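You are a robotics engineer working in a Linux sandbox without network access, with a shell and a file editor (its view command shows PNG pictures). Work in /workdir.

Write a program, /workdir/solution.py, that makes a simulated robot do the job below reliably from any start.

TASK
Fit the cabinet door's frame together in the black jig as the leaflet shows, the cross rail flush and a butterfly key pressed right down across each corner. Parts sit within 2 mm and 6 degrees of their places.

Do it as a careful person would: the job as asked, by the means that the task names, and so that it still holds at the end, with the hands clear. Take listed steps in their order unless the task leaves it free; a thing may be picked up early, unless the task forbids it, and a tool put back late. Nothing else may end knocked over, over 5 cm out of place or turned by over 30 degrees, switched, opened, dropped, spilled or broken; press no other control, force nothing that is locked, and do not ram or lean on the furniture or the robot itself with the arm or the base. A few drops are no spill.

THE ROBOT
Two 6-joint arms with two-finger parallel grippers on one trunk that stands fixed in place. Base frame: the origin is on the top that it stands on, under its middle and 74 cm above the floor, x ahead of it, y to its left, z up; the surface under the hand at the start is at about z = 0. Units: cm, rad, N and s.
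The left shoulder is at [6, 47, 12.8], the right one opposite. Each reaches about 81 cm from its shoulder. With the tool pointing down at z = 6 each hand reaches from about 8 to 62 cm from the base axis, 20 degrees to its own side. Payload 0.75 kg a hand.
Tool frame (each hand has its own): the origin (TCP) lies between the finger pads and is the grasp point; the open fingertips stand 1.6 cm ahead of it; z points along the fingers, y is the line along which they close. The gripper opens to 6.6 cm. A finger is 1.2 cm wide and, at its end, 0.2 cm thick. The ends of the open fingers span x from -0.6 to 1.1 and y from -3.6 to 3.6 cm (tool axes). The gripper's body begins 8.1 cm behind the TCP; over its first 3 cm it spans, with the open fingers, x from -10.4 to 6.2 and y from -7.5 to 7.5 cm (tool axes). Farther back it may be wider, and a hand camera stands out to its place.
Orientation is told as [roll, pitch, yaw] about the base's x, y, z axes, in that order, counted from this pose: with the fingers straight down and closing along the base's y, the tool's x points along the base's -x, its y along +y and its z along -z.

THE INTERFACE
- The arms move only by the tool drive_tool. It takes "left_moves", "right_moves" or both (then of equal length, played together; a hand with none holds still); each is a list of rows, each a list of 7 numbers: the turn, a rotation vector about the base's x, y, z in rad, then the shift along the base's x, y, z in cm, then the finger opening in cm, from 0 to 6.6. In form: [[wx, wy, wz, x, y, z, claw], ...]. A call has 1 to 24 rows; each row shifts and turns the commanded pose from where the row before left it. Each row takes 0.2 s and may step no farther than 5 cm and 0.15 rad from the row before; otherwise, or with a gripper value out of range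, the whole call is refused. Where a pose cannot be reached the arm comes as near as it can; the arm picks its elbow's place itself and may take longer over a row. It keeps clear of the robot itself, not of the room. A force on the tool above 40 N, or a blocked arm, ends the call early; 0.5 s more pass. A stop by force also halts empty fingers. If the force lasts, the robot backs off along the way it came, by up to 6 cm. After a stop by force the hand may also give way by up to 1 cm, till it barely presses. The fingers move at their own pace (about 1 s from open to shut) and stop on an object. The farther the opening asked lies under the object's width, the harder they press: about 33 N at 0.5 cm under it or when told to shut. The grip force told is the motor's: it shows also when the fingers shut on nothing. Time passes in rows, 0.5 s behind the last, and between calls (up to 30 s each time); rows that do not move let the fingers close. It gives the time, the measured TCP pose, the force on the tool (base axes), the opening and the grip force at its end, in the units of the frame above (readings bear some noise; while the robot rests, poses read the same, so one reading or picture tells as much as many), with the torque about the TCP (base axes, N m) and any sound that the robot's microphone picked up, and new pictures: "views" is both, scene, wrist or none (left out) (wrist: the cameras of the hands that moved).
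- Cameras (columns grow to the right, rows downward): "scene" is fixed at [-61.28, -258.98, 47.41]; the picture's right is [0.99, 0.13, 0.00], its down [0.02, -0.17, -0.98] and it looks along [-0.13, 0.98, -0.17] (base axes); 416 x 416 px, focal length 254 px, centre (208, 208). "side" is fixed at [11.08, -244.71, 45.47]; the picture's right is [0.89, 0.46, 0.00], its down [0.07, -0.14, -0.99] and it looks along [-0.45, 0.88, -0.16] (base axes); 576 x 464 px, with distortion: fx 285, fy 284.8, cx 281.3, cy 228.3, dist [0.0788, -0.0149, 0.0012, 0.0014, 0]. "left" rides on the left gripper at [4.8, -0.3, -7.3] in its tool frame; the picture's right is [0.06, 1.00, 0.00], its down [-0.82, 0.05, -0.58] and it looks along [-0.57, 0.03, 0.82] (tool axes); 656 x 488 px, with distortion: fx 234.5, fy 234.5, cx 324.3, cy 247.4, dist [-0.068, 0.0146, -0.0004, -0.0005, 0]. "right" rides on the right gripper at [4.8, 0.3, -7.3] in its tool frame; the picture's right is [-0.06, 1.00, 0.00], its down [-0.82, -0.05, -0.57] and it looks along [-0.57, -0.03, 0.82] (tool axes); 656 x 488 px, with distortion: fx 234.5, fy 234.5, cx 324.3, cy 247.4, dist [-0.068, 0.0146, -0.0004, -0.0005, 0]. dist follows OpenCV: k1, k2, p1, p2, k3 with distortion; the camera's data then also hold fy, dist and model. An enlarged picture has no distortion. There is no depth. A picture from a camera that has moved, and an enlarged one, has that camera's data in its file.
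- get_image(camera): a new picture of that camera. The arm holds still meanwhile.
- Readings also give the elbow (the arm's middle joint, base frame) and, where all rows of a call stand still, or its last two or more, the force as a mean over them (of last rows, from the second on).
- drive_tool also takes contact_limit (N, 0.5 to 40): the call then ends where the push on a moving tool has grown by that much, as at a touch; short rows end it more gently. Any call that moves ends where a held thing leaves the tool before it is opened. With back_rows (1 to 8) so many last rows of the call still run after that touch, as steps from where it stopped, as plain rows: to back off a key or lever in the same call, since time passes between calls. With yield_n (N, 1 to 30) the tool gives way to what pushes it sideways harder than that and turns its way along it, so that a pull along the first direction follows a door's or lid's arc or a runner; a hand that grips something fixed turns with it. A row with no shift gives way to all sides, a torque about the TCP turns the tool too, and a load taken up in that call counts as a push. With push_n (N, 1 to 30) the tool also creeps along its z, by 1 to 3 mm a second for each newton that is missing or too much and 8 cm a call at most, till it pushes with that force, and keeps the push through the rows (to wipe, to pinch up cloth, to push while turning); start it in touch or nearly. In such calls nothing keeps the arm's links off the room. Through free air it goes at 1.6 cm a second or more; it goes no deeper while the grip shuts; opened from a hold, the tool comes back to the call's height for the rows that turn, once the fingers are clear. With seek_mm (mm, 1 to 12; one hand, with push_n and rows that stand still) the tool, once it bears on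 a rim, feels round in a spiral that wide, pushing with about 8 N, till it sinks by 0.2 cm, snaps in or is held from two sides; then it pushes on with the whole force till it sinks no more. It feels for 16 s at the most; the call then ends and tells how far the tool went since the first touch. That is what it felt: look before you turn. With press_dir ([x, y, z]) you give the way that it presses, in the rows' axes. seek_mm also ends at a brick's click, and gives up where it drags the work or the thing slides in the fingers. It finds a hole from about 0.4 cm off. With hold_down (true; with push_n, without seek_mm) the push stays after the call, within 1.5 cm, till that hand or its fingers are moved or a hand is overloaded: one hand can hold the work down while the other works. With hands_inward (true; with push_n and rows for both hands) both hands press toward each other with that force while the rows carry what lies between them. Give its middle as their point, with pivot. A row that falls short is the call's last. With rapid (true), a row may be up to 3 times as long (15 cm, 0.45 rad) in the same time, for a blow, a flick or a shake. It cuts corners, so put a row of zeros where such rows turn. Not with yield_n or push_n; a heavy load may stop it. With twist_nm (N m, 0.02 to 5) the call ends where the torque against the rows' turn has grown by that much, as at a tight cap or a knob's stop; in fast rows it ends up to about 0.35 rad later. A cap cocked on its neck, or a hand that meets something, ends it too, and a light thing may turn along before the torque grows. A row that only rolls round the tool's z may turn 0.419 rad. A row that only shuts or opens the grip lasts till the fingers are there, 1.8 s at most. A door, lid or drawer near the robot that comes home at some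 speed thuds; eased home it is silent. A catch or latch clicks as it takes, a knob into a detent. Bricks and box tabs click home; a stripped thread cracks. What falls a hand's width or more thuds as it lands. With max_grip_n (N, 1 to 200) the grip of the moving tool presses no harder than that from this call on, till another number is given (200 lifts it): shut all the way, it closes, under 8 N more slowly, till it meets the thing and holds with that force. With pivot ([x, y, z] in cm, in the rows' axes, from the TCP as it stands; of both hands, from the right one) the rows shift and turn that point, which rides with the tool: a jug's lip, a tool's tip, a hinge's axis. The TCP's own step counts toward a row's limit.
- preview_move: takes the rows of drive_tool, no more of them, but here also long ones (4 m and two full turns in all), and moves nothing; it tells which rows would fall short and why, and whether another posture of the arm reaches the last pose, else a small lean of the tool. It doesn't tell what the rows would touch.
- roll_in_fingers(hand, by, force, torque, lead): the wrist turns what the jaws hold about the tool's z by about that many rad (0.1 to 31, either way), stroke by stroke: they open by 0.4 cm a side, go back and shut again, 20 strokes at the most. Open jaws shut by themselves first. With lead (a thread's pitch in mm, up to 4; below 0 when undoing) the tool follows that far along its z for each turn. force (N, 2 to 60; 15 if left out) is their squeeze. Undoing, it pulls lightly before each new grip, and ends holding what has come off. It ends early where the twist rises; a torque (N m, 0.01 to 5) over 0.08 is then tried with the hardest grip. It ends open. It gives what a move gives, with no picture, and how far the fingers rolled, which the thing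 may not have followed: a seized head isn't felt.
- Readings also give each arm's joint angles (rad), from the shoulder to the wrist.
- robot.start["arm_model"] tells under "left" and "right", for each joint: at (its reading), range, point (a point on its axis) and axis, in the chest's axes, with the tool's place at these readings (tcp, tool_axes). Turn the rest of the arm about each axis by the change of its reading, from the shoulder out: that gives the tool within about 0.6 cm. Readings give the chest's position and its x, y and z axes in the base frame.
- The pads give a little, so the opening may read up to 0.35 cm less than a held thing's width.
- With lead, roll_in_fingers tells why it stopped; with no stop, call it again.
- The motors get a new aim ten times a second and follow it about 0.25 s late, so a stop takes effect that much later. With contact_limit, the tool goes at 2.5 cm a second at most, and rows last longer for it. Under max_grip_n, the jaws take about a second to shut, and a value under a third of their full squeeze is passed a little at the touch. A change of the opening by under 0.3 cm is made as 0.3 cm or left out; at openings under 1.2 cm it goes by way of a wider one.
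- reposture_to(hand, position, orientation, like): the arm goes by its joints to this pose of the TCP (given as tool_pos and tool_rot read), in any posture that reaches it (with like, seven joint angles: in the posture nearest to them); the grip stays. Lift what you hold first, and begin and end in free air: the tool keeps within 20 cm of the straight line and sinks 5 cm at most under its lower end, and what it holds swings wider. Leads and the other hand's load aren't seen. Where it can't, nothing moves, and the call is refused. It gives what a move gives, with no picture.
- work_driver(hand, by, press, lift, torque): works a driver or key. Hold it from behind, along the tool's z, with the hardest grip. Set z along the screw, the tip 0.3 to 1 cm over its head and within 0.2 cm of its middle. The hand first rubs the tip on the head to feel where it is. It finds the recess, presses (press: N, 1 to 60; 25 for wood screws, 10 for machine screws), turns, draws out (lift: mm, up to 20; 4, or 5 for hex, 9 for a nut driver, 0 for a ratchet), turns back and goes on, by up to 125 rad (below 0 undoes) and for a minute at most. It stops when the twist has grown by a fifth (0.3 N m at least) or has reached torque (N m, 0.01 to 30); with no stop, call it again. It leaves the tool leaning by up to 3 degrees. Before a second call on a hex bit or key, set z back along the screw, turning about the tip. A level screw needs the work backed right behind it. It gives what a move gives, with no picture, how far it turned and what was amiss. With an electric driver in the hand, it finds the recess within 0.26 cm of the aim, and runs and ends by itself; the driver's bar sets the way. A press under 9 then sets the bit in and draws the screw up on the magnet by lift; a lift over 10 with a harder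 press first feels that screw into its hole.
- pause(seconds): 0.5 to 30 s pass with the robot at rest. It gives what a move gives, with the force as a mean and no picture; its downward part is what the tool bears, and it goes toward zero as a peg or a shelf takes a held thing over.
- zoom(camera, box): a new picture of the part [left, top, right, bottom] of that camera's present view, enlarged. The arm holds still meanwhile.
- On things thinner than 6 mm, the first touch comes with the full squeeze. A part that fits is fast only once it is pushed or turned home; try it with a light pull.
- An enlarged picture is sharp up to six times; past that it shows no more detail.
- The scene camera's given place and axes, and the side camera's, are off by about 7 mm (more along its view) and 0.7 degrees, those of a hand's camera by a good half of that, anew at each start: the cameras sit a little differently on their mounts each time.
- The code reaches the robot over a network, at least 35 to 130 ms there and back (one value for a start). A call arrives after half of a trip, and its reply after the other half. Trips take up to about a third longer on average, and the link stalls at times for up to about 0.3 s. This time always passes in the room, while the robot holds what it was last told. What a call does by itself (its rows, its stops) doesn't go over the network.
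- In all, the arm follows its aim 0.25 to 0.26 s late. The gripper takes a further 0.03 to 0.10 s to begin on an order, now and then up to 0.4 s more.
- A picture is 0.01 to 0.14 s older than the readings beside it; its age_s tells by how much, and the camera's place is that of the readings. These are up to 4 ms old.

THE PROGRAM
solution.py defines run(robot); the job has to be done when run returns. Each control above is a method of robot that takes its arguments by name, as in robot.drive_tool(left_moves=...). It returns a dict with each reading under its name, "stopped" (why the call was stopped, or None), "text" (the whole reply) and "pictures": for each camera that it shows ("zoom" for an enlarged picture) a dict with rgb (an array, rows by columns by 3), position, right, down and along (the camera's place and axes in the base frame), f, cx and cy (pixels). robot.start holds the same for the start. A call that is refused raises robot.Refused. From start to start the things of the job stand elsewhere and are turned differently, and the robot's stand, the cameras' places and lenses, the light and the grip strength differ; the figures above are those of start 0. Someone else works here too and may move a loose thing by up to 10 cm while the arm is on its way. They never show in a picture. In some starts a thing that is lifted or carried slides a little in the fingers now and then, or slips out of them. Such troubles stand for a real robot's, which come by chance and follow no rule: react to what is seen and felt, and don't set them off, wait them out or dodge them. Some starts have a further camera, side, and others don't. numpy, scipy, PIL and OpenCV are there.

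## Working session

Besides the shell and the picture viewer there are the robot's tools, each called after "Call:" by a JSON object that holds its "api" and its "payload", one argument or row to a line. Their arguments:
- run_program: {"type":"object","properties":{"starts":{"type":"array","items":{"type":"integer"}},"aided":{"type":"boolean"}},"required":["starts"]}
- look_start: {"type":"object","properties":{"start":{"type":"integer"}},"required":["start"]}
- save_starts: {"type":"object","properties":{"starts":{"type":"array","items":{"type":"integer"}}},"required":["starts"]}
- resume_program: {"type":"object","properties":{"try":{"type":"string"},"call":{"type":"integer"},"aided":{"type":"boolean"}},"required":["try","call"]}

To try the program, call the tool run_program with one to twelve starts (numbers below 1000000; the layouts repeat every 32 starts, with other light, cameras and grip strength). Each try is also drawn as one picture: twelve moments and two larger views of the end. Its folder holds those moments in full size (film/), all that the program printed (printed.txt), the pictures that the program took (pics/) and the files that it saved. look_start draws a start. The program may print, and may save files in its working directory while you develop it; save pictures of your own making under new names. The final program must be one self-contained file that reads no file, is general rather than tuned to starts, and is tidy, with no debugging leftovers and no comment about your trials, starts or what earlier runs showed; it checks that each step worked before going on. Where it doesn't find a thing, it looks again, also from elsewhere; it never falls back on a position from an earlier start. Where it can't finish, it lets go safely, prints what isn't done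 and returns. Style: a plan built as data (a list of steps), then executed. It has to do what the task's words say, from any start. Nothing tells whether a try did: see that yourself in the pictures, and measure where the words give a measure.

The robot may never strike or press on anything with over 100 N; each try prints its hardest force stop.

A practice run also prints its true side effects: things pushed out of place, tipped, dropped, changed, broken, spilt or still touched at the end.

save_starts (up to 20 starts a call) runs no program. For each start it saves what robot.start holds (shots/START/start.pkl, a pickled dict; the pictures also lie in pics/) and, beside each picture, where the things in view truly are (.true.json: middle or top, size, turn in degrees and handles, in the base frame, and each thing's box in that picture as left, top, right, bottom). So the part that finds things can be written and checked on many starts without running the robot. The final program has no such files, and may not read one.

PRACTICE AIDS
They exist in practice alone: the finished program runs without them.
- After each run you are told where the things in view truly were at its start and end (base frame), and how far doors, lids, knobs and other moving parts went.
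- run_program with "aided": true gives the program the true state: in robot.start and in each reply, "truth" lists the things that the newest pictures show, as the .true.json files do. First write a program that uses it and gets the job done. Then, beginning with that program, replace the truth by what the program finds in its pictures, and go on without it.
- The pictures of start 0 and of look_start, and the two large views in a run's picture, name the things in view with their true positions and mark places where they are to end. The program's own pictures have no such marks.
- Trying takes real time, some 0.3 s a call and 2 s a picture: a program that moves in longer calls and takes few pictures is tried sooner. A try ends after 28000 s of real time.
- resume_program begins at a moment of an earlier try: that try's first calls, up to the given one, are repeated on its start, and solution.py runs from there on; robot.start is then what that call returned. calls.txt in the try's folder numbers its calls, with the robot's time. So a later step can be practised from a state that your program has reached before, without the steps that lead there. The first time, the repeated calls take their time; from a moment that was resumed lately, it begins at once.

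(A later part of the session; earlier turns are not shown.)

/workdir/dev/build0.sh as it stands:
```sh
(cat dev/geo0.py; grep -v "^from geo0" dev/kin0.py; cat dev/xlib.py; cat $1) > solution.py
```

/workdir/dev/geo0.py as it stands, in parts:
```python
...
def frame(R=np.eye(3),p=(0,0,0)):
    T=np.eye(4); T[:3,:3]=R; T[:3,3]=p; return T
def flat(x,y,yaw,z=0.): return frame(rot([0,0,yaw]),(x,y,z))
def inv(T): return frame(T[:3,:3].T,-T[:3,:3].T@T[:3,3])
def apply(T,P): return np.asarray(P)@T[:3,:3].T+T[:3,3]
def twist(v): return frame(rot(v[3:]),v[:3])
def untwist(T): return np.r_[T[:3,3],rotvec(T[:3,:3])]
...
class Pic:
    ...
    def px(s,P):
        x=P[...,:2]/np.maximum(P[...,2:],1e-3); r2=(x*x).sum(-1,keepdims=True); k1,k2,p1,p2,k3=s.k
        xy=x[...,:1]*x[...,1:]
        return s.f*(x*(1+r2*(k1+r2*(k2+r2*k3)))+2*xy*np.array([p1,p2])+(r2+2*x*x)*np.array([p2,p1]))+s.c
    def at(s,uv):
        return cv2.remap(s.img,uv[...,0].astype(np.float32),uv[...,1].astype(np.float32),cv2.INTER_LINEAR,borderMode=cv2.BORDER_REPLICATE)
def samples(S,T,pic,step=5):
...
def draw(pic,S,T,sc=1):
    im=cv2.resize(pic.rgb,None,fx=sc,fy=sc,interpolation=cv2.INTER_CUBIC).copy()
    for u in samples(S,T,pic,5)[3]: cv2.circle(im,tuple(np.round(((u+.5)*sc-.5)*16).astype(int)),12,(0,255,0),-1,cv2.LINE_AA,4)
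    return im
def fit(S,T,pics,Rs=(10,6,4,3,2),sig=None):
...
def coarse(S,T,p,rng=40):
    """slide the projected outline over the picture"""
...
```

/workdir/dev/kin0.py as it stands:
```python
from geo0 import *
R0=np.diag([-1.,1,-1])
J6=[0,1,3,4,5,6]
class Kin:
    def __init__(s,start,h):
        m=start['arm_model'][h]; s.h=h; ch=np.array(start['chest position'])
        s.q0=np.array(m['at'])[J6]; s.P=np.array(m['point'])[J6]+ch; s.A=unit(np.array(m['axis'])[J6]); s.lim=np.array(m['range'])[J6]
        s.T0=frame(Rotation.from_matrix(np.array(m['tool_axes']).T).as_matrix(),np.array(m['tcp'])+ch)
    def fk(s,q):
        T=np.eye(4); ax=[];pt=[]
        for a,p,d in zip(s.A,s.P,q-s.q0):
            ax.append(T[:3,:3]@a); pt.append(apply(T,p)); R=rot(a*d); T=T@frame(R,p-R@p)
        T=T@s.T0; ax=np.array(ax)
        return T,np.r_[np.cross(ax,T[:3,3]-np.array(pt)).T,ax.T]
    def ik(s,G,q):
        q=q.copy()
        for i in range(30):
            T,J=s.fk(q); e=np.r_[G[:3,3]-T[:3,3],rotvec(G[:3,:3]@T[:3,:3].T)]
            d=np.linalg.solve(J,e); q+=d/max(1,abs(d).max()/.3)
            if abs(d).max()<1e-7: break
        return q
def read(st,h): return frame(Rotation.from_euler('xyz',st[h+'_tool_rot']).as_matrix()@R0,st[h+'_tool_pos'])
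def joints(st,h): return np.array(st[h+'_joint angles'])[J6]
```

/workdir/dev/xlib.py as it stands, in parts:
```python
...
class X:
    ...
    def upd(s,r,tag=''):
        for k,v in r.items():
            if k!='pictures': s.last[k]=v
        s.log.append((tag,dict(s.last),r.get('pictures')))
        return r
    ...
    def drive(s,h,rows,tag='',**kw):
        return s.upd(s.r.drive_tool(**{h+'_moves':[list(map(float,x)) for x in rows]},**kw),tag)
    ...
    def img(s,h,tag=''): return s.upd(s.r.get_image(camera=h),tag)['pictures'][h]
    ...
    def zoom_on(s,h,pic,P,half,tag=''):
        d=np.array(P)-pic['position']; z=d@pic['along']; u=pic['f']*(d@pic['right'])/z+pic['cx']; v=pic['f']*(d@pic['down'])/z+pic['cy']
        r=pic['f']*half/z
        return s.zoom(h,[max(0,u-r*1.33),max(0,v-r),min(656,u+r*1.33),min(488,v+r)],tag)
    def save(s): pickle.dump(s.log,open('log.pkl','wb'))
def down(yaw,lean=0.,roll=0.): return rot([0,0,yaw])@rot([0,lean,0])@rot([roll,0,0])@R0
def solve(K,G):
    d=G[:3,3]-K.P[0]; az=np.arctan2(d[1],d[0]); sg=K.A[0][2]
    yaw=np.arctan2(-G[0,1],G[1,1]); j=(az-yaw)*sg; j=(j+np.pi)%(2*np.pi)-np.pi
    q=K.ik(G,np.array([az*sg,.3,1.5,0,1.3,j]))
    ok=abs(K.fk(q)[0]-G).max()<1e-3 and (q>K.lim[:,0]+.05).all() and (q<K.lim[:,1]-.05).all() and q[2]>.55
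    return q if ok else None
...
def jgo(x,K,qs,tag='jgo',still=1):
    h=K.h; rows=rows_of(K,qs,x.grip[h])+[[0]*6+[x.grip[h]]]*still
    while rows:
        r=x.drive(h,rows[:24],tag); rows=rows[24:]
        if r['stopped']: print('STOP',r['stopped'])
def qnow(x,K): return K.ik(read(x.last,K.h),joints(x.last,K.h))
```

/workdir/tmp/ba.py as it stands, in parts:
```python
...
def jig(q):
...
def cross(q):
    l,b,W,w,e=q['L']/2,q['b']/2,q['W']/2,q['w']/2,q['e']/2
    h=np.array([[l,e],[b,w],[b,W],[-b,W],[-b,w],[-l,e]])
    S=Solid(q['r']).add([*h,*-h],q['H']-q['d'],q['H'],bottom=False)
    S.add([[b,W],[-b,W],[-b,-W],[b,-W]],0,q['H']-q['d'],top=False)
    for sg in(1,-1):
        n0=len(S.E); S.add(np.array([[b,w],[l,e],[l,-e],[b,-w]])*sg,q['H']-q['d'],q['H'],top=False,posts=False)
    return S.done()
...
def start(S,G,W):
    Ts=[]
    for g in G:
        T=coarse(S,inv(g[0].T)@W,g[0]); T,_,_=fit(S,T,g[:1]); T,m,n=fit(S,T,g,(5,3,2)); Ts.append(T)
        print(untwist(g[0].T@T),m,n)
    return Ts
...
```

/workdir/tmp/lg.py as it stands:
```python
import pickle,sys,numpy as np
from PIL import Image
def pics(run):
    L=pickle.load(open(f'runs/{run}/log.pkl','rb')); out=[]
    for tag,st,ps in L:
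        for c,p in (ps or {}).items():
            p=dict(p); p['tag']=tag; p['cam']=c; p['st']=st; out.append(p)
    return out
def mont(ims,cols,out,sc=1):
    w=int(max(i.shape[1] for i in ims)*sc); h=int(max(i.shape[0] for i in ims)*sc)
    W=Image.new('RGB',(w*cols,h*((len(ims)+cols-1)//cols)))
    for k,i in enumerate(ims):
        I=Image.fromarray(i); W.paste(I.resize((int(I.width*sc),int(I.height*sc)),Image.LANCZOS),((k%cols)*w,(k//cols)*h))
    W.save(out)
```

```bash
cd /workdir; cat > tmp/cal.py <<'E'
import sys; sys.path[:0]=['tmp','dev']
from ba import *; from kin0 import *
S=jig({'r': 0.12, 'ax': 9.55, 'ay': 13.05, 'w': 1.78, 'lx': 4.24, 'ly': 4.24, 'h': 1.1, 'sx': 5.48, 'sy': 8.98, 's': 2.4, 'h2': 0.9})
PP=pics('006_start0'); out=[]; ims=[]
W={'left':flat(34.5,-4.5,.06,.5)@twist(np.array([0,0,0,-.08,-.03,0])),'right':flat(36.2,-6.3,.02,.7)@twist(np.array([0,0,0,-.04,.02,0]))}
for p in PP:
    if p['tag'] not in('cal','rep'): continue
    g=Pic(p,.5); h=p['cam']
    T=coarse(S,inv(g.T)@W[h],g); T,m,n=fit(S,T,[g],(12,8,6,4,3,2,2))
    print(h,p['tag'],untwist(g.T@T),round(m,3),n,joints(p['st'],h))
    out.append((h,p['tag'],T,g.T,p['st'],m)); ims.append(draw(g,S,T))
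pickle.dump(out,open('tmp/cal.pkl','wb'))
E
python3 tmp/cal.py
```

```text
left cal [36.508 -4.034  1.46  -0.047 -0.045  0.093] 0.37 244 [ 1.056  0.394  1.395 -0.075  1.131 -2.985]
left cal [35.626 -3.331  1.015  0.013 -0.072 -0.022] 0.358 169 [ 1.009  0.897  0.651  0.024  1.737 -2.971]
left cal [35.989 -3.051  0.965 -0.071 -0.081  0.074] 0.399 191 [ 1.218  0.473  1.361 -0.093  1.127 -2.925]
left cal [35.327 -4.243  1.982 -0.013  0.024  0.084] 0.276 299 [ 1.093  0.803  0.637 -0.113  1.401 -2.775]
left cal [36.23  -3.553  1.534 -0.011  0.034  0.107] 0.254 330 [ 1.117  0.457  1.306 -0.138  1.131 -2.632]
left cal [35.944 -3.545  1.657  0.004  0.016  0.093] 0.286 302 [ 1.079  0.473  1.185  0.023  1.384 -2.447]
left cal [35.483 -2.668  1.59   0.022 -0.157  0.15 ] 0.481 168 [ 1.168  0.637  1.108 -0.086  1.393 -2.093]
left cal [36.032 -3.983  0.77  -0.043 -0.061  0.104] 0.383 313 [ 1.068  0.668  0.949 -0.147  1.412 -2.032]
left cal [34.53  -4.576 -0.354 -0.109 -0.018  0.181] 0.328 176 [ 1.023  0.899  0.689  0.281  1.621 -2.004]
left cal [34.934 -4.018  1.017  0.01   0.001  0.163] 0.222 243 [ 1.011  0.74   0.855  0.309  1.499 -1.635]
left cal [35.871 -3.45   0.752 -0.055 -0.084  0.159] 0.357 192 [ 1.052  0.625  1.105  0.047  1.36  -1.347]
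left cal [35.092 -4.301  1.725 -0.104 -0.044  0.096] 0.258 212 [ 0.956  0.724  0.805  0.133  1.534 -1.171]
left cal [35.019 -3.678  1.057 -0.02   0.077  0.087] 0.066 327 [ 1.15   0.757  0.759 -0.058  1.532 -0.054]
left cal [36.877 -3.96   0.108 -0.049 -0.112  0.176] 0.41 182 [ 1.124  0.248  1.566 -0.155  0.969  0.194]
left cal [35.311 -3.865  1.843 -0.007 -0.021  0.082] 0.289 291 [ 1.101  0.78   0.684 -0.002  1.731  0.229]
left cal [35.831 -2.966  1.654  0.035 -0.087  0.126] 0.287 256 [ 1.274  0.557  1.19  -0.229  1.253  1.213]
left cal [35.478 -4.073  1.566 -0.034  0.003  0.078] 0.288 344 [1.035 0.82  0.576 0.204 1.838 1.433]
left cal [35.625 -3.647  0.684 -0.067 -0.04   0.11 ] 0.345 364 [ 1.244  0.726  0.848 -0.218  1.585  1.428]
left cal [35.664 -3.548  0.889 -0.062 -0.064  0.077] 0.359 331 [ 1.323  0.874  0.649 -0.326  1.663  1.728]
left cal [35.997 -3.475  0.381 -0.025 -0.053  0.086] 0.337 264 [ 1.262  0.81   0.595 -0.117  1.817  2.128]
left cal [35.477 -4.337  1.974 -0.09  -0.017  0.08 ] 0.35 254 [0.998 0.826 0.59  0.236 1.59  2.18 ]
left cal [36.871 -3.275  1.045  0.077 -0.127  0.105] 0.33 174 [0.997 0.489 1.388 0.236 1.171 2.208]
left cal [35.755 -3.736  1.182 -0.089 -0.05   0.087] 0.404 276 [1.025 0.614 1.038 0.222 1.309 2.318]
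left cal [35.903 -4.497  1.745 -0.128 -0.048  0.087] 0.396 162 [0.929 0.438 1.218 0.126 1.211 2.438]
left cal [36.383 -4.065  0.875 -0.048 -0.113  0.027] 0.396 161 [0.962 0.721 0.969 0.063 1.52  2.89 ]
left cal [35.211 -4.146  1.163 -0.018  0.085  0.09 ] 0.162 360 [ 1.1    0.693  0.836 -0.005  1.278  3.002]
left rep [36.413 -3.253  1.471 -0.014 -0.094  0.162] 0.457 255 [ 1.119  0.581  1.201 -0.031  1.267  0.318]
left rep [36.332 -3.513  1.396 -0.06  -0.102  0.135] 0.395 240 [ 1.117  0.581  1.192 -0.03   1.269  0.312]
left rep [36.437 -3.302  1.297 -0.028 -0.128  0.15 ] 0.393 237 [ 1.115  0.583  1.194 -0.03   1.265  0.316]
left rep [36.44  -3.274  1.343 -0.019 -0.111  0.156] 0.441 235 [ 1.114  0.579  1.199 -0.028  1.264  0.311]
left rep [36.345 -3.353  1.508 -0.019 -0.097  0.157] 0.324 245 [ 1.115  0.581  1.196 -0.028  1.265  0.314]
left rep [36.339 -3.39   1.402 -0.061 -0.098  0.139] 0.412 242 [ 1.112  0.578  1.197 -0.026  1.262  0.307]
left rep [36.347 -3.265  1.44  -0.017 -0.097  0.161] 0.481 244 [ 1.119  0.574  1.208 -0.024  1.262  0.321]
left rep [36.381 -3.342  1.508 -0.016 -0.1    0.161] 0.376 246 [ 1.112  0.585  1.187 -0.016  1.272  0.3  ]
left rep [36.353 -3.323  1.531 -0.043 -0.079  0.154] 0.43 253 [ 1.117  0.579  1.19  -0.03   1.274  0.316]
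left rep [36.19  -3.451  1.6   -0.04  -0.107  0.136] 0.367 239 [ 1.122  0.581  1.19  -0.038  1.271  0.328]
left rep [36.383 -3.385  1.518 -0.019 -0.093  0.158] 0.381 232 [ 1.115  0.581  1.203 -0.04   1.26   0.323]
left rep [36.373 -3.282  1.487 -0.018 -0.103  0.159] 0.363 233 [ 1.119  0.579  1.192 -0.03   1.276  0.307]
right cal [35.904 -6.499  0.597 -0.049  0.018  0.024] 0.089 411 [ 0.915  0.565  1.223 -0.003  1.484 -2.974]
right cal [35.678 -6.566  0.144 -0.065  0.016  0.037] 0.247 421 [ 0.909  0.4    1.454  0.026  1.333 -2.95 ]
right cal [35.784 -6.242  0.26  -0.051  0.019  0.028] 0.102 472 [ 0.867  0.452  1.421  0.073  1.185 -2.824]
right cal [35.885 -6.535  0.009 -0.055  0.016  0.02 ] 0.08 386 [ 0.892  0.279  1.508 -0.056  1.155 -2.634]
right cal [35.964 -6.101  0.302 -0.054  0.014  0.027] 0.104 324 [ 0.979  0.41   1.527  0.044  1.11  -2.574]
right cal [36.025 -6.033  0.696 -0.041  0.023  0.025] 0.201 360 [ 1.012  0.759  0.904  0.061  1.506 -2.166]
right cal [36.9   -6.13   0.86  -0.06  -0.002  0.004] 0.09 259 [ 1.304  0.485  1.429 -0.393  1.103 -1.599]
right cal [36.42  -6.365  0.499 -0.059  0.012  0.007] 0.097 343 [ 1.178  0.464  1.318 -0.311  1.506 -1.307]
right cal [36.122 -5.491  0.361 -0.051  0.022  0.03 ] 0.08 309 [ 1.03   0.426  1.475  0.044  1.216 -1.079]
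right cal [36.533 -5.939  0.816 -0.057  0.015  0.008] 0.098 414 [ 1.176  0.724  1.014 -0.3    1.604 -1.073]
right cal [36.34  -5.873  0.041 -0.048  0.016  0.019] 0.111 360 [ 1.052  0.199  1.604 -0.108  1.311 -0.515]
right cal [36.491 -5.58   0.002 -0.047  0.018  0.025] 0.084 288 [ 0.983  0.098  1.77  -0.024  1.042 -0.03 ]
right cal [36.685 -5.695  0.21  -0.042  0.022  0.024] 0.1 300 [ 0.995  0.288  1.593 -0.035  1.229  0.353]
right cal [36.737 -6.031  0.308 -0.049  0.02   0.017] 0.082 310 [ 1.002  0.276  1.466 -0.131  1.349  0.382]
right cal [36.264 -5.959  0.685  0.01   0.021  0.025] 0.172 290 [0.84  0.339 1.358 0.094 1.494 0.513]
right cal [36.958 -6.053  0.487 -0.048  0.017  0.016] 0.079 315 [ 0.949  0.346  1.4   -0.194  1.157  0.548]
right cal [37.244 -5.587  0.495 -0.009 -0.021  0.039] 0.274 374 [ 1.049  0.611  1.21  -0.002  1.264  0.843]
right cal [37.279 -6.067  0.921 -0.047  0.011  0.014] 0.071 290 [ 1.049  0.681  0.922 -0.182  1.316  0.867]
right cal [37.497 -6.304  1.31  -0.049  0.004  0.003] 0.098 287 [ 1.215  0.798  0.716 -0.372  1.534  1.258]
right cal [37.646 -6.261  0.802 -0.022  0.004  0.005] 0.254 341 [ 1.234  0.831  0.702 -0.332  1.616  1.307]
right cal [37.455 -6.287  0.813 -0.037  0.002  0.013] 0.133 262 [ 1.051  0.782  0.911 -0.356  1.426  1.459]
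right cal [37.534 -6.234  0.862 -0.087 -0.059  0.003] 0.306 345 [ 1.098  0.59   1.239 -0.302  1.307  1.536]
right cal [36.178 -5.98   0.258 -0.035  0.019  0.038] 0.103 379 [0.817 0.449 1.477 0.291 1.189 1.766]
right cal [36.333 -6.574  0.1   -0.037  0.017  0.025] 0.119 251 [0.881 0.323 1.478 0.099 1.374 1.953]
right cal [37.102 -6.566  1.411 -0.033 -0.027 -0.006] 0.205 313 [ 1.192  0.848  0.756 -0.332  1.717  2.283]
right cal [36.62  -6.515  0.436 -0.048  0.007  0.03 ] 0.099 355 [0.997 0.545 1.086 0.209 1.403 2.321]
right rep [36.853 -5.545  0.499 -0.047  0.017  0.025] 0.065 335 [ 1.058  0.433  1.417 -0.002  1.182  0.253]
right rep [36.858 -5.543  0.489 -0.047  0.017  0.025] 0.078 331 [ 1.058  0.433  1.421 -0.003  1.18   0.255]
right rep [36.851 -5.534  0.492 -0.047  0.017  0.025] 0.067 335 [ 1.058  0.428  1.431 -0.005  1.173  0.253]
right rep [36.863 -5.557  0.494 -0.048  0.017  0.025] 0.076 335 [ 1.059  0.431  1.422 -0.003  1.178  0.255]
right rep [36.877 -5.544  0.507 -0.047  0.017  0.025] 0.074 341 [ 1.058  0.433  1.417 -0.005  1.18   0.25 ]
right rep [36.847 -5.571  0.512 -0.047  0.017  0.025] 0.083 337 [ 1.058  0.435  1.41  -0.002  1.189  0.251]
right rep [36.882 -5.5    0.486 -0.047  0.017  0.025] 0.075 343 [ 1.059  0.429  1.435 -0.007  1.157  0.258]
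right rep [36.859 -5.535  0.501 -0.047  0.017  0.025] 0.078 332 [ 1.063  0.433  1.421 -0.009  1.175  0.26 ]
right rep [36.86  -5.518  0.516 -0.047  0.017  0.025] 0.082 340 [1.059 0.428 1.428 0.    1.171 0.255]
right rep [36.856 -5.522  0.505 -0.048  0.017  0.025] 0.078 340 [ 1.063  0.428  1.429 -0.003  1.164  0.25 ]
right rep [36.88  -5.523  0.514 -0.047  0.017  0.025] 0.077 340 [ 1.063  0.431  1.426 -0.003  1.169  0.262]
right rep [36.869 -5.526  0.489 -0.047  0.017  0.025] 0.072 337 [ 1.063  0.429  1.431 -0.009  1.162  0.255]
```

```bash
cd /workdir; cat > tmp/cal.py <<'E'
import sys; sys.path[:0]=['tmp','dev']
from ba import *; from kin0 import *
S=jig({'r': 0.12, 'ax': 9.55, 'ay': 13.05, 'w': 1.78, 'lx': 4.24, 'ly': 4.24, 'h': 1.1, 'sx': 5.48, 'sy': 8.98, 's': 2.4, 'h2': 0.9})
PP=pics('006_start0'); out=[]; ims=[]
W={'left':flat(35.2,-3.8,.09,1.1)@twist(np.array([0,0,0,-.02,.08,0])),'right':flat(36.4,-6.1,.02,.5)@twist(np.array([0,0,0,-.048,.016,0]))}
def pol(T,p,Rs):
    for R in Rs:
        e,t,P,uv,n=samples(S,T,p,4); k=S.N2[e][:,2]>.9; e,P,uv,n=e[k],P[k],uv[k],n[k]
        n=n*np.sign(((p.px(apply(T,P+.01*S.N1[e]))-uv)*n).sum(1))[:,None]
        s=np.arange(-R-1,R+1.1); pr=p.at(uv[:,None]+n[:,None]*s[:,None]).mean(2); g=pr[:,:-2]-pr[:,2:]; s=s[1:-1]
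        j=np.argmax(g*np.exp(-.7*(s/R)**2),1); k=g[np.arange(len(j)),j]>.25
        P,q,n=P[k],(uv+n*s[j,None])[k],n[k]
        res=lambda T:((p.px(apply(T,P))-q)*n).sum(1)/R
        for it in range(4):
            r=res(T); J=np.stack([(res(T@twist(np.eye(6)[i]*1e-4))-r)/1e-4 for i in range(6)],1); w=1/(1+(r/.4)**2)**2
            T=T@twist(-np.linalg.solve(J.T@(J*w[:,None])+np.diag([.01,.01,.01,15,15,15]),J.T@(w*r)))
    return T
for p in PP:
    if p['tag'] not in('cal','rep'): continue
    g=Pic(p,.5); h=p['cam']
    T=pol(inv(g.T)@W[h],g,(30,20,14,10,6,4)); T,m,n=fit(S,T,[g],(3,2,2))
    out.append((h,p['tag'],T,g.T,p['st'],m)); ims.append(draw(g,S,T))
    if h=='left' and p['tag']=='cal':print(h,p['tag'],untwist(g.T@T),round(m,3),n,joints(p['st'],h))
print(np.array([o[-1] for o in out]))
pickle.dump(out,open('tmp/cal.pkl','wb'))
E
python3 tmp/cal.py
cat > tmp/cal2.py <<'E'
import sys; sys.path[:0]=['tmp','dev']
from ba import *; from kin0 import *
out=pickle.load(open('tmp/cal.pkl','rb')); s0=pickle.load(open('shots/0/start.pkl','rb'))
for h in('left','right'):
    K=Kin(s0,h); D=[o for o in out if o[0]==h and o[-1]<.14]; D=[o for o in D if o[1]=='cal']+[o for o in D if o[1]=='rep'][:1]
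    Q=[K.ik(read(o[4],h),joints(o[4],h)) for o in D]
    print(h,len(D)); X=inv(read(D[0][4],h))@D[0][3]; print('X',untwist(X))
    def grav(q):
        T,J=K.fk(q); c=T[:3,:3]@np.array([0,0,-11.]); 
        return J.T@np.r_[[0,0,-1],np.cross(c,[0,0,-1])]/40, J.T@np.r_[[0,0,0],np.cross(T[:3,0],[0,0,-1])]
    GG=[grav(q) for q in Q]
    def model(v,i):
        g,gx=GG[i]
        return K.fk(Q[i]+v[:6]+v[15:21]*g+v[21:27]*gx+v[27:33]*Q[i])[0]@X@twist(v[6:12])
    def res(v,pri):
        W=flat(*v[12:15],.9+v[33])
        return np.r_[np.concatenate([untwist(inv(W)@model(v,i)@o[2])*[1,1,1,20,20,20] for i,o in enumerate(D)]),(v-v0)/pri*.05]
    v0=np.zeros(34); v0[12:14]=35.5,-5
    for name,a,b,c in(('off',1e-6,1e-6,1e-6),('sag',.1,1e-6,1e-6),('sag2',.1,.03,1e-6),('gain',.1,.03,.03)):
        pri=np.r_[[.06]*6,[.4]*3,[.02]*3,9,9,1,[a]*6,[b]*6,[c]*6,.5]
        s=least_squares(res,v0,args=(pri,),x_scale=pri); r=s.fun[:6*len(D)].reshape(-1,6)
        print(name,'rms',r.std(0)/[1,1,1,20,20,20]); print('   off',s.x[:6],'X',s.x[6:12],'W',s.x[12:15],s.x[33]); print('   ',s.x[15:21],s.x[21:27],s.x[27:33])
E
python3 tmp/cal2.py
```

```text
left cal [36.588 -3.942  1.24  -0.016  0.082  0.106] 0.076 302 [ 1.056  0.394  1.395 -0.075  1.131 -2.985]
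left cal [36.511 -4.11   1.593 -0.001  0.07   0.089] 0.068 328 [ 1.009  0.897  0.651  0.024  1.737 -2.971]
left cal [36.334 -2.903  0.599  0.001  0.08   0.109] 0.091 230 [ 1.218  0.473  1.361 -0.093  1.127 -2.925]
left cal [35.314 -4.26   1.408 -0.016  0.092  0.083] 0.091 346 [ 1.093  0.803  0.637 -0.113  1.401 -2.775]
left cal [36.165 -3.594  1.042 -0.013  0.089  0.106] 0.095 382 [ 1.117  0.457  1.306 -0.138  1.131 -2.632]
left cal [35.89  -3.54   1.071 -0.005  0.086  0.094] 0.085 331 [ 1.079  0.473  1.185  0.023  1.384 -2.447]
left cal [36.284 -3.077  0.956 -0.004  0.082  0.105] 0.116 292 [ 1.168  0.637  1.108 -0.086  1.393 -2.093]
left cal [35.994 -4.025  1.442 -0.022  0.082  0.098] 0.107 430 [ 1.068  0.668  0.949 -0.147  1.412 -2.032]
left cal [36.047 -3.533  1.489  0.005  0.087  0.079] 0.106 324 [ 1.023  0.899  0.689  0.281  1.621 -2.004]
left cal [35.502 -3.533  1.424 -0.001  0.094  0.076] 0.107 420 [ 1.011  0.74   0.855  0.309  1.499 -1.635]
left cal [35.99  -3.516  1.291 -0.014  0.084  0.098] 0.125 404 [ 1.052  0.625  1.105  0.047  1.36  -1.347]
left cal [35.371 -4.165  1.803 -0.022  0.088  0.082] 0.133 309 [ 0.956  0.724  0.805  0.133  1.534 -1.171]
left cal [35.019 -3.677  1.058 -0.02   0.077  0.087] 0.064 326 [ 1.15   0.757  0.759 -0.058  1.532 -0.054]
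left cal [35.651 -3.712  0.781 -0.032  0.085  0.103] 0.09 253 [ 1.124  0.248  1.566 -0.155  0.969  0.194]
left cal [35.259 -3.882  1.367 -0.015  0.069  0.083] 0.102 342 [ 1.101  0.78   0.684 -0.002  1.731  0.229]
left cal [35.332 -3.18   0.622 -0.011  0.064  0.125] 0.234 344 [ 1.274  0.557  1.19  -0.229  1.253  1.213]
left cal [35.489 -4.09   1.585  0.003  0.064  0.072] 0.109 371 [1.035 0.82  0.576 0.204 1.838 1.433]
left cal [35.552 -3.649  0.827 -0.012  0.059  0.095] 0.096 427 [ 1.244  0.726  0.848 -0.218  1.585  1.428]
left cal [35.579 -3.486  0.639 -0.012  0.056  0.095] 0.09 385 [ 1.323  0.874  0.649 -0.326  1.663  1.728]
left cal [35.555 -3.425  0.851  0.002  0.059  0.085] 0.061 316 [ 1.262  0.81   0.595 -0.117  1.817  2.128]
left cal [35.386 -4.409  1.763 -0.001  0.082  0.072] 0.063 323 [0.998 0.826 0.59  0.236 1.59  2.18 ]
left cal [36.599 -4.039  1.362 -0.003  0.08   0.101] 0.105 210 [0.997 0.489 1.388 0.236 1.171 2.208]
left cal [35.677 -4.17   1.487 -0.001  0.086  0.086] 0.079 380 [1.025 0.614 1.038 0.222 1.309 2.318]
left cal [35.843 -4.731  1.784 -0.017  0.089  0.09 ] 0.099 198 [0.929 0.438 1.218 0.126 1.211 2.438]
left cal [36.717 -4.367  1.608 -0.002  0.072  0.095] 0.075 264 [0.962 0.721 0.969 0.063 1.52  2.89 ]
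left cal [35.276 -4.134  1.291 -0.008  0.092  0.086] 0.074 392 [ 1.1    0.693  0.836 -0.005  1.278  3.002]
[0.076 0.068 0.091 0.091 0.095 0.085 0.116 0.107 0.106 0.107 0.125 0.133 0.064 0.09  0.102 0.234 0.109 0.096 0.09  0.061 0.063 0.105 0.079 0.099
 0.075 0.074 0.093 0.095 0.091 0.097 0.086 0.089 0.084 0.098 0.096 0.092 0.101 0.088 0.088 0.098 0.108 0.081 0.102 0.124 0.093 0.101 0.079 0.097
 0.113 0.087 0.103 0.08  0.123 0.077 0.089 0.071 0.097 0.107 0.143 0.084 0.101 0.086 0.072 0.096 0.069 0.08  0.071 0.075 0.075 0.082 0.076 0.079
 0.078 0.077 0.076 0.069]
left 26
X [ 4.733 -0.34  -7.309 -0.488 -0.46   1.458]
off rms [0.02  0.026 0.031 0.001 0.001 0.001]
   off [ 0.006  0.004  0.005 -0.068 -0.037 -0.065] X [0.323 0.233 0.161 0.007 0.001 0.005] W [37.457 -4.288  0.015] 0.4327427847723714
    [-0. -0. -0.  0.  0.  0.] [-0. -0. -0. -0.  0. -0.] [ 0. -0.  0. -0. -0. -0.]
sag rms [0.02  0.027 0.028 0.001 0.001 0.001]
   off [ 0.006  0.008  0.014 -0.068 -0.037 -0.065] X [0.323 0.196 0.218 0.007 0.001 0.005] W [37.473 -4.307  0.015] 0.34916019448337077
    [-0.    -0.002 -0.013  0.013  0.022  0.   ] [-0. -0. -0. -0.  0. -0.] [-0. -0.  0. -0. -0.  0.]
sag2 rms [0.02  0.026 0.028 0.001 0.001 0.001]
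   off [ 0.006  0.007  0.013 -0.068 -0.037 -0.065] X [0.322 0.207 0.246 0.005 0.001 0.005] W [37.47  -4.298  0.015] 0.36712016902854544
    [-0.    -0.002 -0.013  0.013  0.021  0.   ] [-0.    -0.     0.001 -0.002 -0.003 -0.004] [-0. -0.  0. -0. -0. -0.]
gain rms [0.021 0.024 0.027 0.001 0.001 0.001]
   off [ 0.006  0.009  0.    -0.068 -0.033 -0.065] X [0.321 0.225 0.247 0.003 0.001 0.005] W [37.554 -4.313  0.016] 0.3499359629768171
    [ 0.    -0.002 -0.004 -0.013  0.002  0.   ] [ 0.    -0.     0.    -0.004 -0.004 -0.001] [-0.001  0.002  0.002 -0.006 -0.002 -0.   ]
right 26
X [ 4.872  0.281 -7.303 -0.47  -0.497  1.573]
off rms [0.02  0.012 0.025 0.002 0.002 0.001]
   off [ 0.002  0.003 -0.003  0.012 -0.049  0.014] X [-0.005  0.139 -0.869  0.    -0.006 -0.002] W [36.776 -4.709  0.007] 0.4474956253844016
    [-0. -0. -0.  0. -0.  0.] [-0.  0. -0.  0. -0. -0.] [ 0. -0.  0. -0. -0.  0.]
sag rms [0.019 0.013 0.025 0.002 0.002 0.001]
   off [ 0.002  0.009 -0.003  0.012 -0.05   0.014] X [-0.007  0.112 -0.841  0.    -0.006 -0.003] W [36.808 -4.656  0.008] 0.3408873669293053
    [-0.    -0.003 -0.003  0.006  0.004  0.   ] [ 0.  0.  0. -0.  0. -0.] [-0.  0.  0.  0. -0.  0.]
sag2 rms [0.018 0.013 0.026 0.002 0.002 0.001]
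   off [ 0.002  0.01  -0.003  0.012 -0.05   0.014] X [-0.004  0.12  -0.829  0.    -0.006 -0.003] W [36.812 -4.651  0.008] 0.3295340453416125
    [-0.    -0.004 -0.003  0.006  0.006  0.   ] [ 0.     0.001 -0.002 -0.     0.001 -0.004] [-0. -0.  0.  0. -0.  0.]
gain rms [0.016 0.012 0.023 0.001 0.002 0.001]
   off [ 0.002  0.016 -0.027  0.012 -0.056  0.014] X [-0.003  0.132 -0.834 -0.    -0.007 -0.003] W [36.983 -4.616  0.006] 0.20099006027338917
    [ 0.    -0.005  0.012  0.047  0.002  0.   ] [-0.     0.001 -0.002 -0.001  0.001 -0.002] [-0.003  0.004  0.006  0.009  0.004 -0.   ]
```

```bash
cd /workdir; python3 -c "
import sys; sys.path.insert(0,'tmp')
from lg import *
P=[p for p in pics('006_start0') if p['tag']=='fing']
print([p['st']['left_grip_width'] for p in P[:16:2]],[p['st']['right_grip_width'] for p in P[16::2]])
g=lambda a:(255*(a/255.)**.55).astype(np.uint8)
mont([g(P[i]['rgb']) for i in [16,22,28,17,23,29]],3,'tmp/a.png')
"; cat > tmp/e.py <<'E'
def run(robot):
    x=X(robot); KK={h:Kin(robot.start,h) for h in('left','right')}
    L,R=KK['left'],KK['right']
    jgo(x,L,[qnow(x,L),solve(L,frame(down(0),[25,25,22]))])
    for yaw in (0,np.pi/2,2.9):
        jgo(x,R,[qnow(x,R),solve(R,frame(down(yaw),[22,-12,12]))])
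        if yaw==0: jgo(x,L,[qnow(x,L),solve(L,frame(down(-np.pi/2,-.6),[22,10,14]))])
        for g in (6.6,3):
            x.grip['right']=g; x.drive('right',[[0]*6+[g]]*3)
            p=x.img('left','g'); x.zoom_on('left',p,[22,-12,19],13,'g')
    x.save()
E
sh dev/build0.sh tmp/e.py
```

```text
[6.6, 5.02, 3.99, 3.0, 2.01, 0.99, 0.0, 6.6] [6.6, 5.02, 3.99, 3.0, 2.01, 0.99, 0.0, 6.53]
```

View /workdir/tmp/a.png

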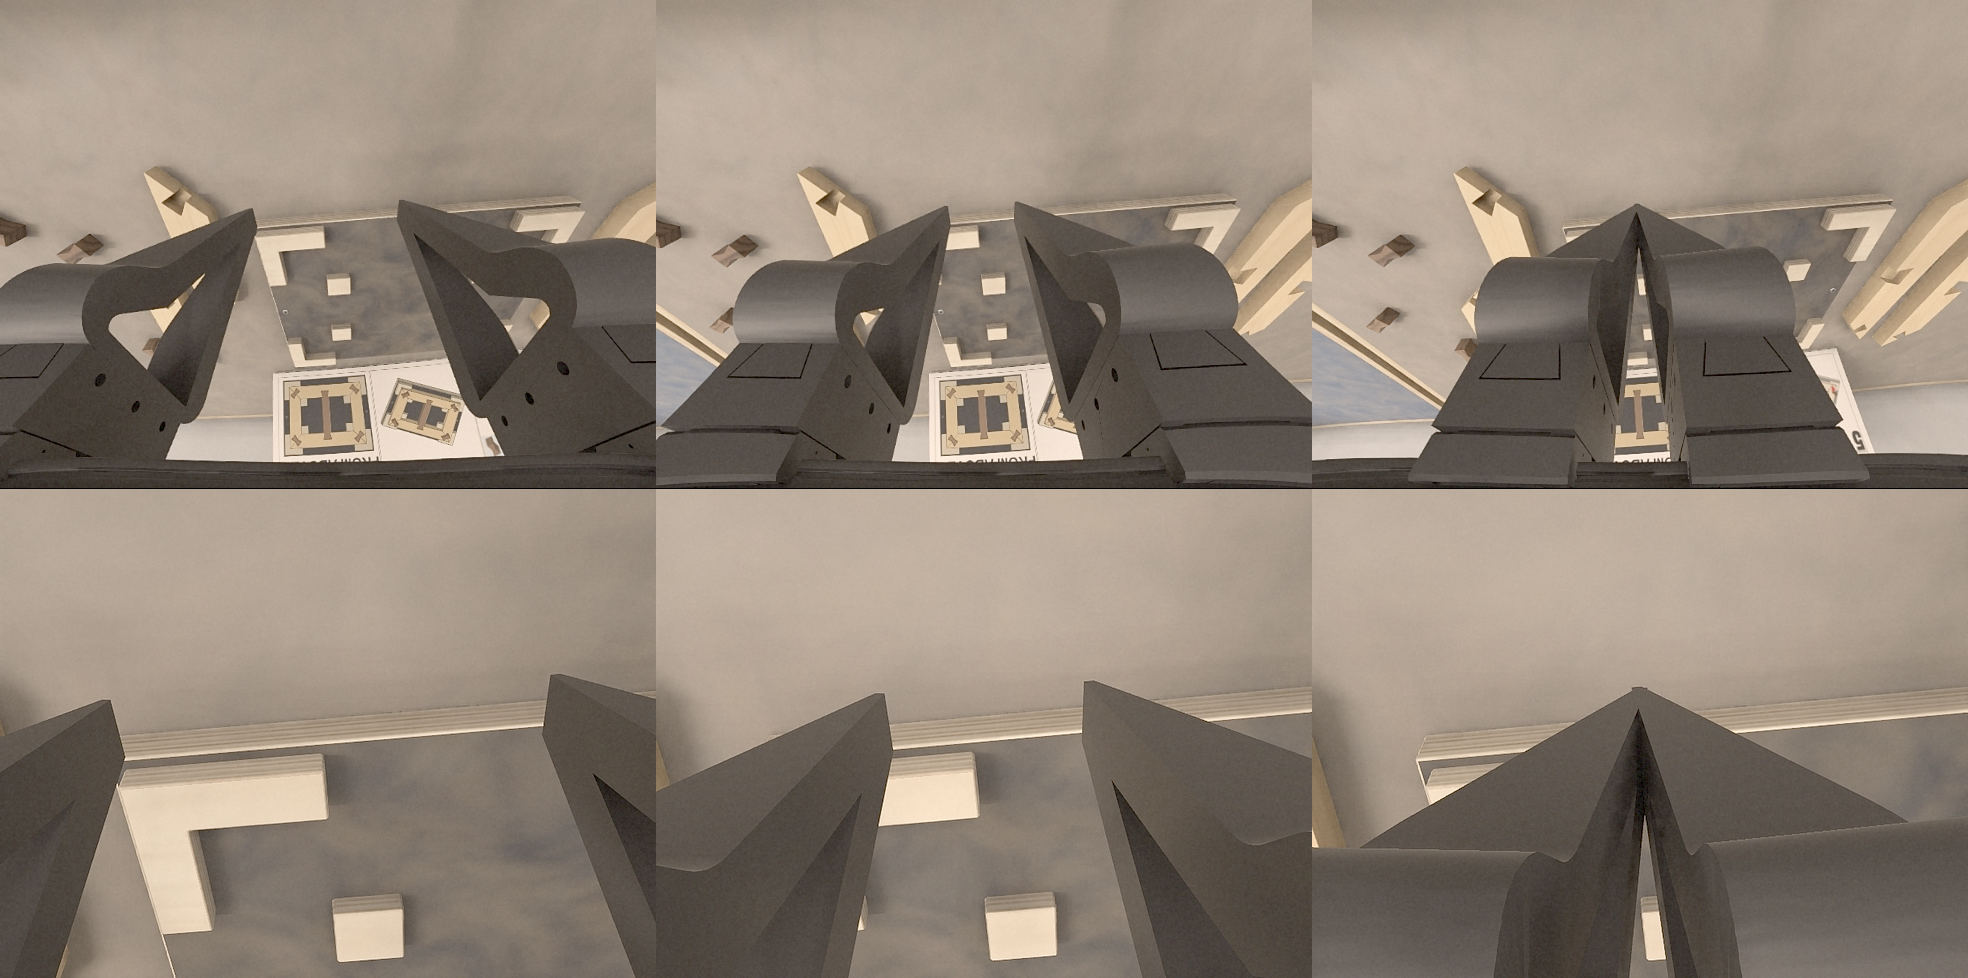

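Call:
{"api": "run_program", "payload": {
  "starts": [0]
}}

```text
start 0: the program ran to its end; ended at 25 s after 23 calls; force stops 0; side effects: none; picture: runs/007_start0/film.png
truly, at the start (base frame, cm): long maple rail middle [34.6, 17.5, 0.9], turned 175.0 degrees; long maple rail middle [37.6, 25.2, 0.9], turned 1.0 degrees; short maple side middle [28.0, -26.0, 0.9], turned -5.0 degrees; short maple side middle [39.4, -33.7, 0.9], turned 172.0 degrees; walnut cross rail middle [28.7, 37.5, 0.9], turned 178.0 degrees; walnut butterfly key middle [25.3, -38.2, 1.0], turned 110.0 degrees; walnut butterfly key middle [22.2, -44.6, 1.0], turned 51.0 degrees; walnut butterfly key middle [35.6, -47.4, 1.0], turned 120.0 degrees; walnut butterfly key middle [43.2, -39.6, 1.0], turned 5.0 degrees; cabinet door leaflet middle [62.0, -3.3, 13.3], turned -89.0 degrees
truly, at the end (base frame, cm): long maple rail middle [34.6, 17.5, 0.9], turned 175.0 degrees; long maple rail middle [37.6, 25.2, 0.9], turned 1.0 degrees; short maple side middle [28.0, -26.0, 0.9], turned -5.0 degrees; short maple side middle [39.4, -33.7, 0.9], turned 172.0 degrees; walnut cross rail middle [28.7, 37.5, 0.9], turned 178.0 degrees; walnut butterfly key middle [25.3, -38.2, 1.0], turned 110.0 degrees; walnut butterfly key middle [22.2, -44.6, 1.0], turned 51.0 degrees; walnut butterfly key middle [35.6, -47.4, 1.0], turned 120.0 degrees; walnut butterfly key middle [43.2, -39.6, 1.0], turned 5.0 degrees; new sanding sleeve middle [31.0, 43.5, 3.8], turned -90.0 degrees; cabinet door leaflet middle [62.0, -3.3, 13.3], turned -89.0 degrees
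```

```bash
cd /workdir; python3 -c "
import sys; sys.path.insert(0,'tmp')
from lg import *
P=[p for p in pics('007_start0')]
g=lambda a:(255*(a[::-1,::-1]/255.)**.55).astype(np.uint8)
mont([g(P[i]['rgb']) for i in [1,5,9]],3,'tmp/a.png')
"
```

```text
(no output)
```

View /workdir/tmp/a.png

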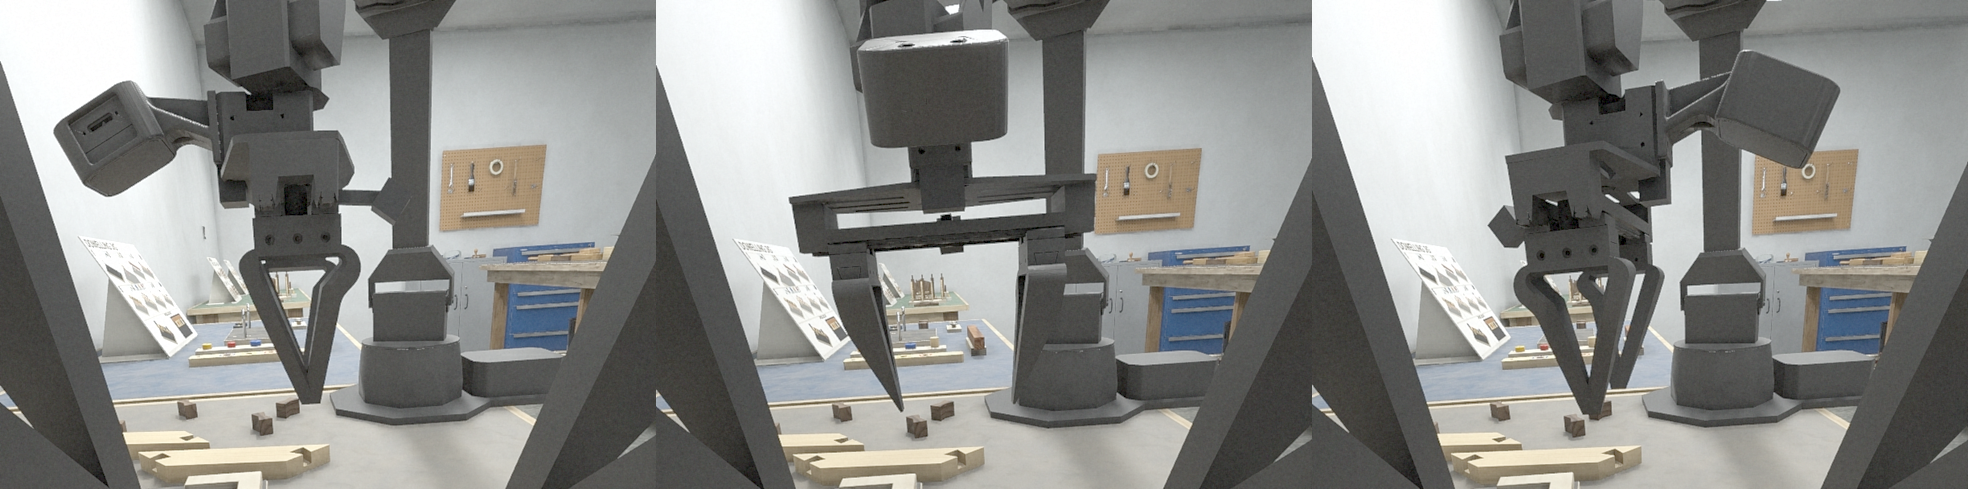

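```bash
cd /workdir; cat > tmp/e.py <<'E'
def run(robot):
    np.set_printoptions(linewidth=170,formatter={'float':lambda x:f'{x:6.1f}'})
    x=X(robot); KK={h:Kin(robot.start,h) for h in('left','right')}
    L,K=KK['left'],KK['right']; h='right'
    jgo(x,L,[qnow(x,L),solve(L,frame(down(0),[25,25,22]))])
    q=solve(K,frame(down(0,-.1),[33,-8,7])); jgo(x,K,[qnow(x,K),q]); q0=qnow(x,K); T0=read(x.last,h)
    def rep(s):
        T=read(x.last,h); print(s.ljust(9),(qnow(x,K)-q0)*1000,'mm',(T[:3,3]-T0[:3,3])*10,'F',np.array(x.last[h+'_contact_force']),np.array(x.last[h+'_torque'])*10,x.last['time'])
    for i in range(4): x.upd(robot.pause(seconds=1)); rep('pause')
    for i in range(4): x.drive(h,[[0]*6+[6.6]]*2); rep('zero')
    a=np.array([1,1,1,1,1,1.])
    jgo(x,K,[q]+[q+a*s*.001 for s in (30,-26,22,-18,14,-10,6,-3,0)]); rep('dither')
    for i in range(3): x.upd(robot.pause(seconds=1)); rep('pause')
    for i in range(4): x.drive(h,[[0]*6+[6.6]]*2); rep('zero')
    for k in range(4):
        jgo(x,K,[q]+[q+a*s*.001 for s in (30,-26,22,-18,14,-10,6,-3,0)]); rep('dither')
    for k in range(3):
        jgo(x,K,[q]+[q+a*.001*s*(-1)**i for i,s in enumerate(np.linspace(22,0,22))]); rep('dither2')
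    for sg in (1,-1):
      for i in range(14):
        jgo(x,K,[q,q+a*.003*sg],still=0); q=q+a*.003*sg; rep('step%+d'%(3*sg))
    for i in range(10):
        x.drive(h,[[0,0,0,0,0,-.05,6.6]]*4); rep('down2')
    x.save()
E
sh dev/build0.sh tmp/e.py
```

```text
(no output)
```

Call:
{"api": "run_program", "payload": {
  "starts": [0],
  "aided": true
}}

```text
start 0: the program ran to its end; ended at 94 s after 66 calls; force stops 0; side effects: none; picture: runs/008_start0/film.png
truly, at the start (base frame, cm): long maple rail middle [34.6, 17.5, 0.9], turned 175.0 degrees; long maple rail middle [37.6, 25.2, 0.9], turned 1.0 degrees; short maple side middle [28.0, -26.0, 0.9], turned -5.0 degrees; short maple side middle [39.4, -33.7, 0.9], turned 172.0 degrees; walnut cross rail middle [28.7, 37.5, 0.9], turned 178.0 degrees; walnut butterfly key middle [25.3, -38.2, 1.0], turned 110.0 degrees; walnut butterfly key middle [22.2, -44.6, 1.0], turned 51.0 degrees; walnut butterfly key middle [35.6, -47.4, 1.0], turned 120.0 degrees; walnut butterfly key middle [43.2, -39.6, 1.0], turned 5.0 degrees; cabinet door leaflet middle [62.0, -3.3, 13.3], turned -89.0 degrees
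truly, at the end (base frame, cm): long maple rail middle [34.6, 17.5, 0.9], turned 175.0 degrees; long maple rail middle [37.6, 25.2, 0.9], turned 1.0 degrees; short maple side middle [28.0, -26.0, 0.9], turned -5.0 degrees; short maple side middle [39.4, -33.7, 0.9], turned 172.0 degrees; walnut cross rail middle [28.7, 37.5, 0.9], turned 178.0 degrees; walnut butterfly key middle [25.3, -38.2, 1.0], turned 110.0 degrees; walnut butterfly key middle [22.2, -44.6, 1.0], turned 51.0 degrees; walnut butterfly key middle [35.6, -47.4, 1.0], turned 120.0 degrees; walnut butterfly key middle [43.2, -39.6, 1.0], turned 5.0 degrees; new sanding sleeve middle [31.0, 43.5, 3.8], turned -90.0 degrees; cabinet door leaflet middle [62.0, -3.3, 13.3], turned -89.0 degrees; worn sanding sleeve middle [38.0, 61.0, 12.4], turned -90.0 degrees
13.5   17.4   26.7   40.2] mm [ -21.2   -1.6  -24.7] F [  -1.9   -2.0   -3.9] [   0.9   -0.8   -1.3] 74.2
step-3    [  28.7   46.3    7.3   13.6   24.7   34.5] mm [ -18.6   -0.5  -23.6] F [  -1.1    0.1   -3.4] [  -0.5    1.3   -1.7] 75.0
step-3    [  26.4   45.4    3.4   10.1   22.9   32.6] mm [ -16.3    0.1  -22.1] F [  -1.3   -0.8   -4.6] [   1.1    0.2   -1.4] 75.8
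step-3    [  21.0   41.4    1.2    9.8   17.1   29.3] mm [ -13.1    0.6  -19.7] F [   0.6    3.9   -3.8] [  -0.1    0.1   -1.5] 76.5
step-3    [  18.3   40.8   -0.3    7.4   16.2   21.5] mm [ -11.3    0.3  -19.0] F [  -0.9   -0.1   -4.7] [   1.1    0.5   -1.7] 77.3
step-3    [  15.8   37.2   -3.1    2.4    4.8   22.1] mm [  -7.8    2.2  -16.5] F [   2.3    5.3   -2.8] [  -0.5    1.2   -1.2] 78.0
step-3    [  10.9   30.8   -4.3    1.8    3.5   18.9] mm [  -5.2    1.8  -13.2] F [   1.5    4.1   -3.3] [  -0.7    1.4   -1.4] 78.8
step-3    [   8.2   31.3   -7.8   -1.3    3.2   14.4] mm [  -3.1    1.8  -12.4] F [   1.6    2.6   -3.6] [  -0.4    1.4   -1.2] 79.7
step-3    [   4.5   30.9  -12.6   -3.7    4.4   12.4] mm [  -0.6    1.7  -10.8] F [  -1.2   -1.4   -4.4] [   1.4    0.1   -1.3] 80.4
down2     [   4.4   30.0  -12.9   -3.3    1.1   12.1] mm [  -0.2    2.4  -10.3] F [   0.9    1.8   -2.4] [  -0.8    1.2   -1.1] 81.8
down2     [   3.8   29.7  -13.8   -3.5   -1.3   11.4] mm [   0.5    2.9   -9.9] F [   0.6    0.3   -3.0] [  -0.9    1.0   -1.5] 83.1
down2     [   4.3   29.5  -12.9   -6.0  -15.9   14.2] mm [   2.0    5.1   -9.9] F [   3.0    7.1   -0.3] [  -0.3    1.4   -0.4] 84.5
down2     [   4.5   29.3  -12.5   -6.8  -18.9   13.7] mm [   2.3    5.5   -9.9] F [   1.9    3.6    0.1] [  -0.8    1.3   -0.5] 85.8
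down2     [   4.0   28.2   -9.5   -6.1  -24.0   12.2] mm [   2.4    5.6  -10.2] F [   3.2    5.1    1.3] [  -0.9    1.1   -0.2] 87.2
down2     [   4.1   28.2   -8.0   -6.9  -28.4   11.7] mm [   2.7    5.9  -10.6] F [   2.1    3.7    1.6] [  -0.8    1.6    0.0] 88.6
down2     [   3.8   28.6   -4.3   -6.0  -34.2   11.4] mm [   2.6    5.9  -11.8] F [   2.1    3.3    1.4] [  -0.7    1.2    0.2] 89.9
down2     [   3.1   29.8   -1.9   -6.6  -39.1   12.3] mm [   3.0    5.8  -13.0] F [   2.0    2.0    2.7] [  -0.6    1.1    0.0] 91.3
down2     [   3.5   31.9   -1.8   -5.6  -43.0   12.4] mm [   3.0    6.5  -14.0] F [  -1.1    0.3    2.9] [  -1.3    1.0    0.2] 92.7
down2     [   3.5   31.9    5.7   -7.8  -51.6   12.1] mm [   2.9    5.8  -16.0] F [   0.6    1.2    3.8] [  -0.7    1.1    0.6] 94.0
```

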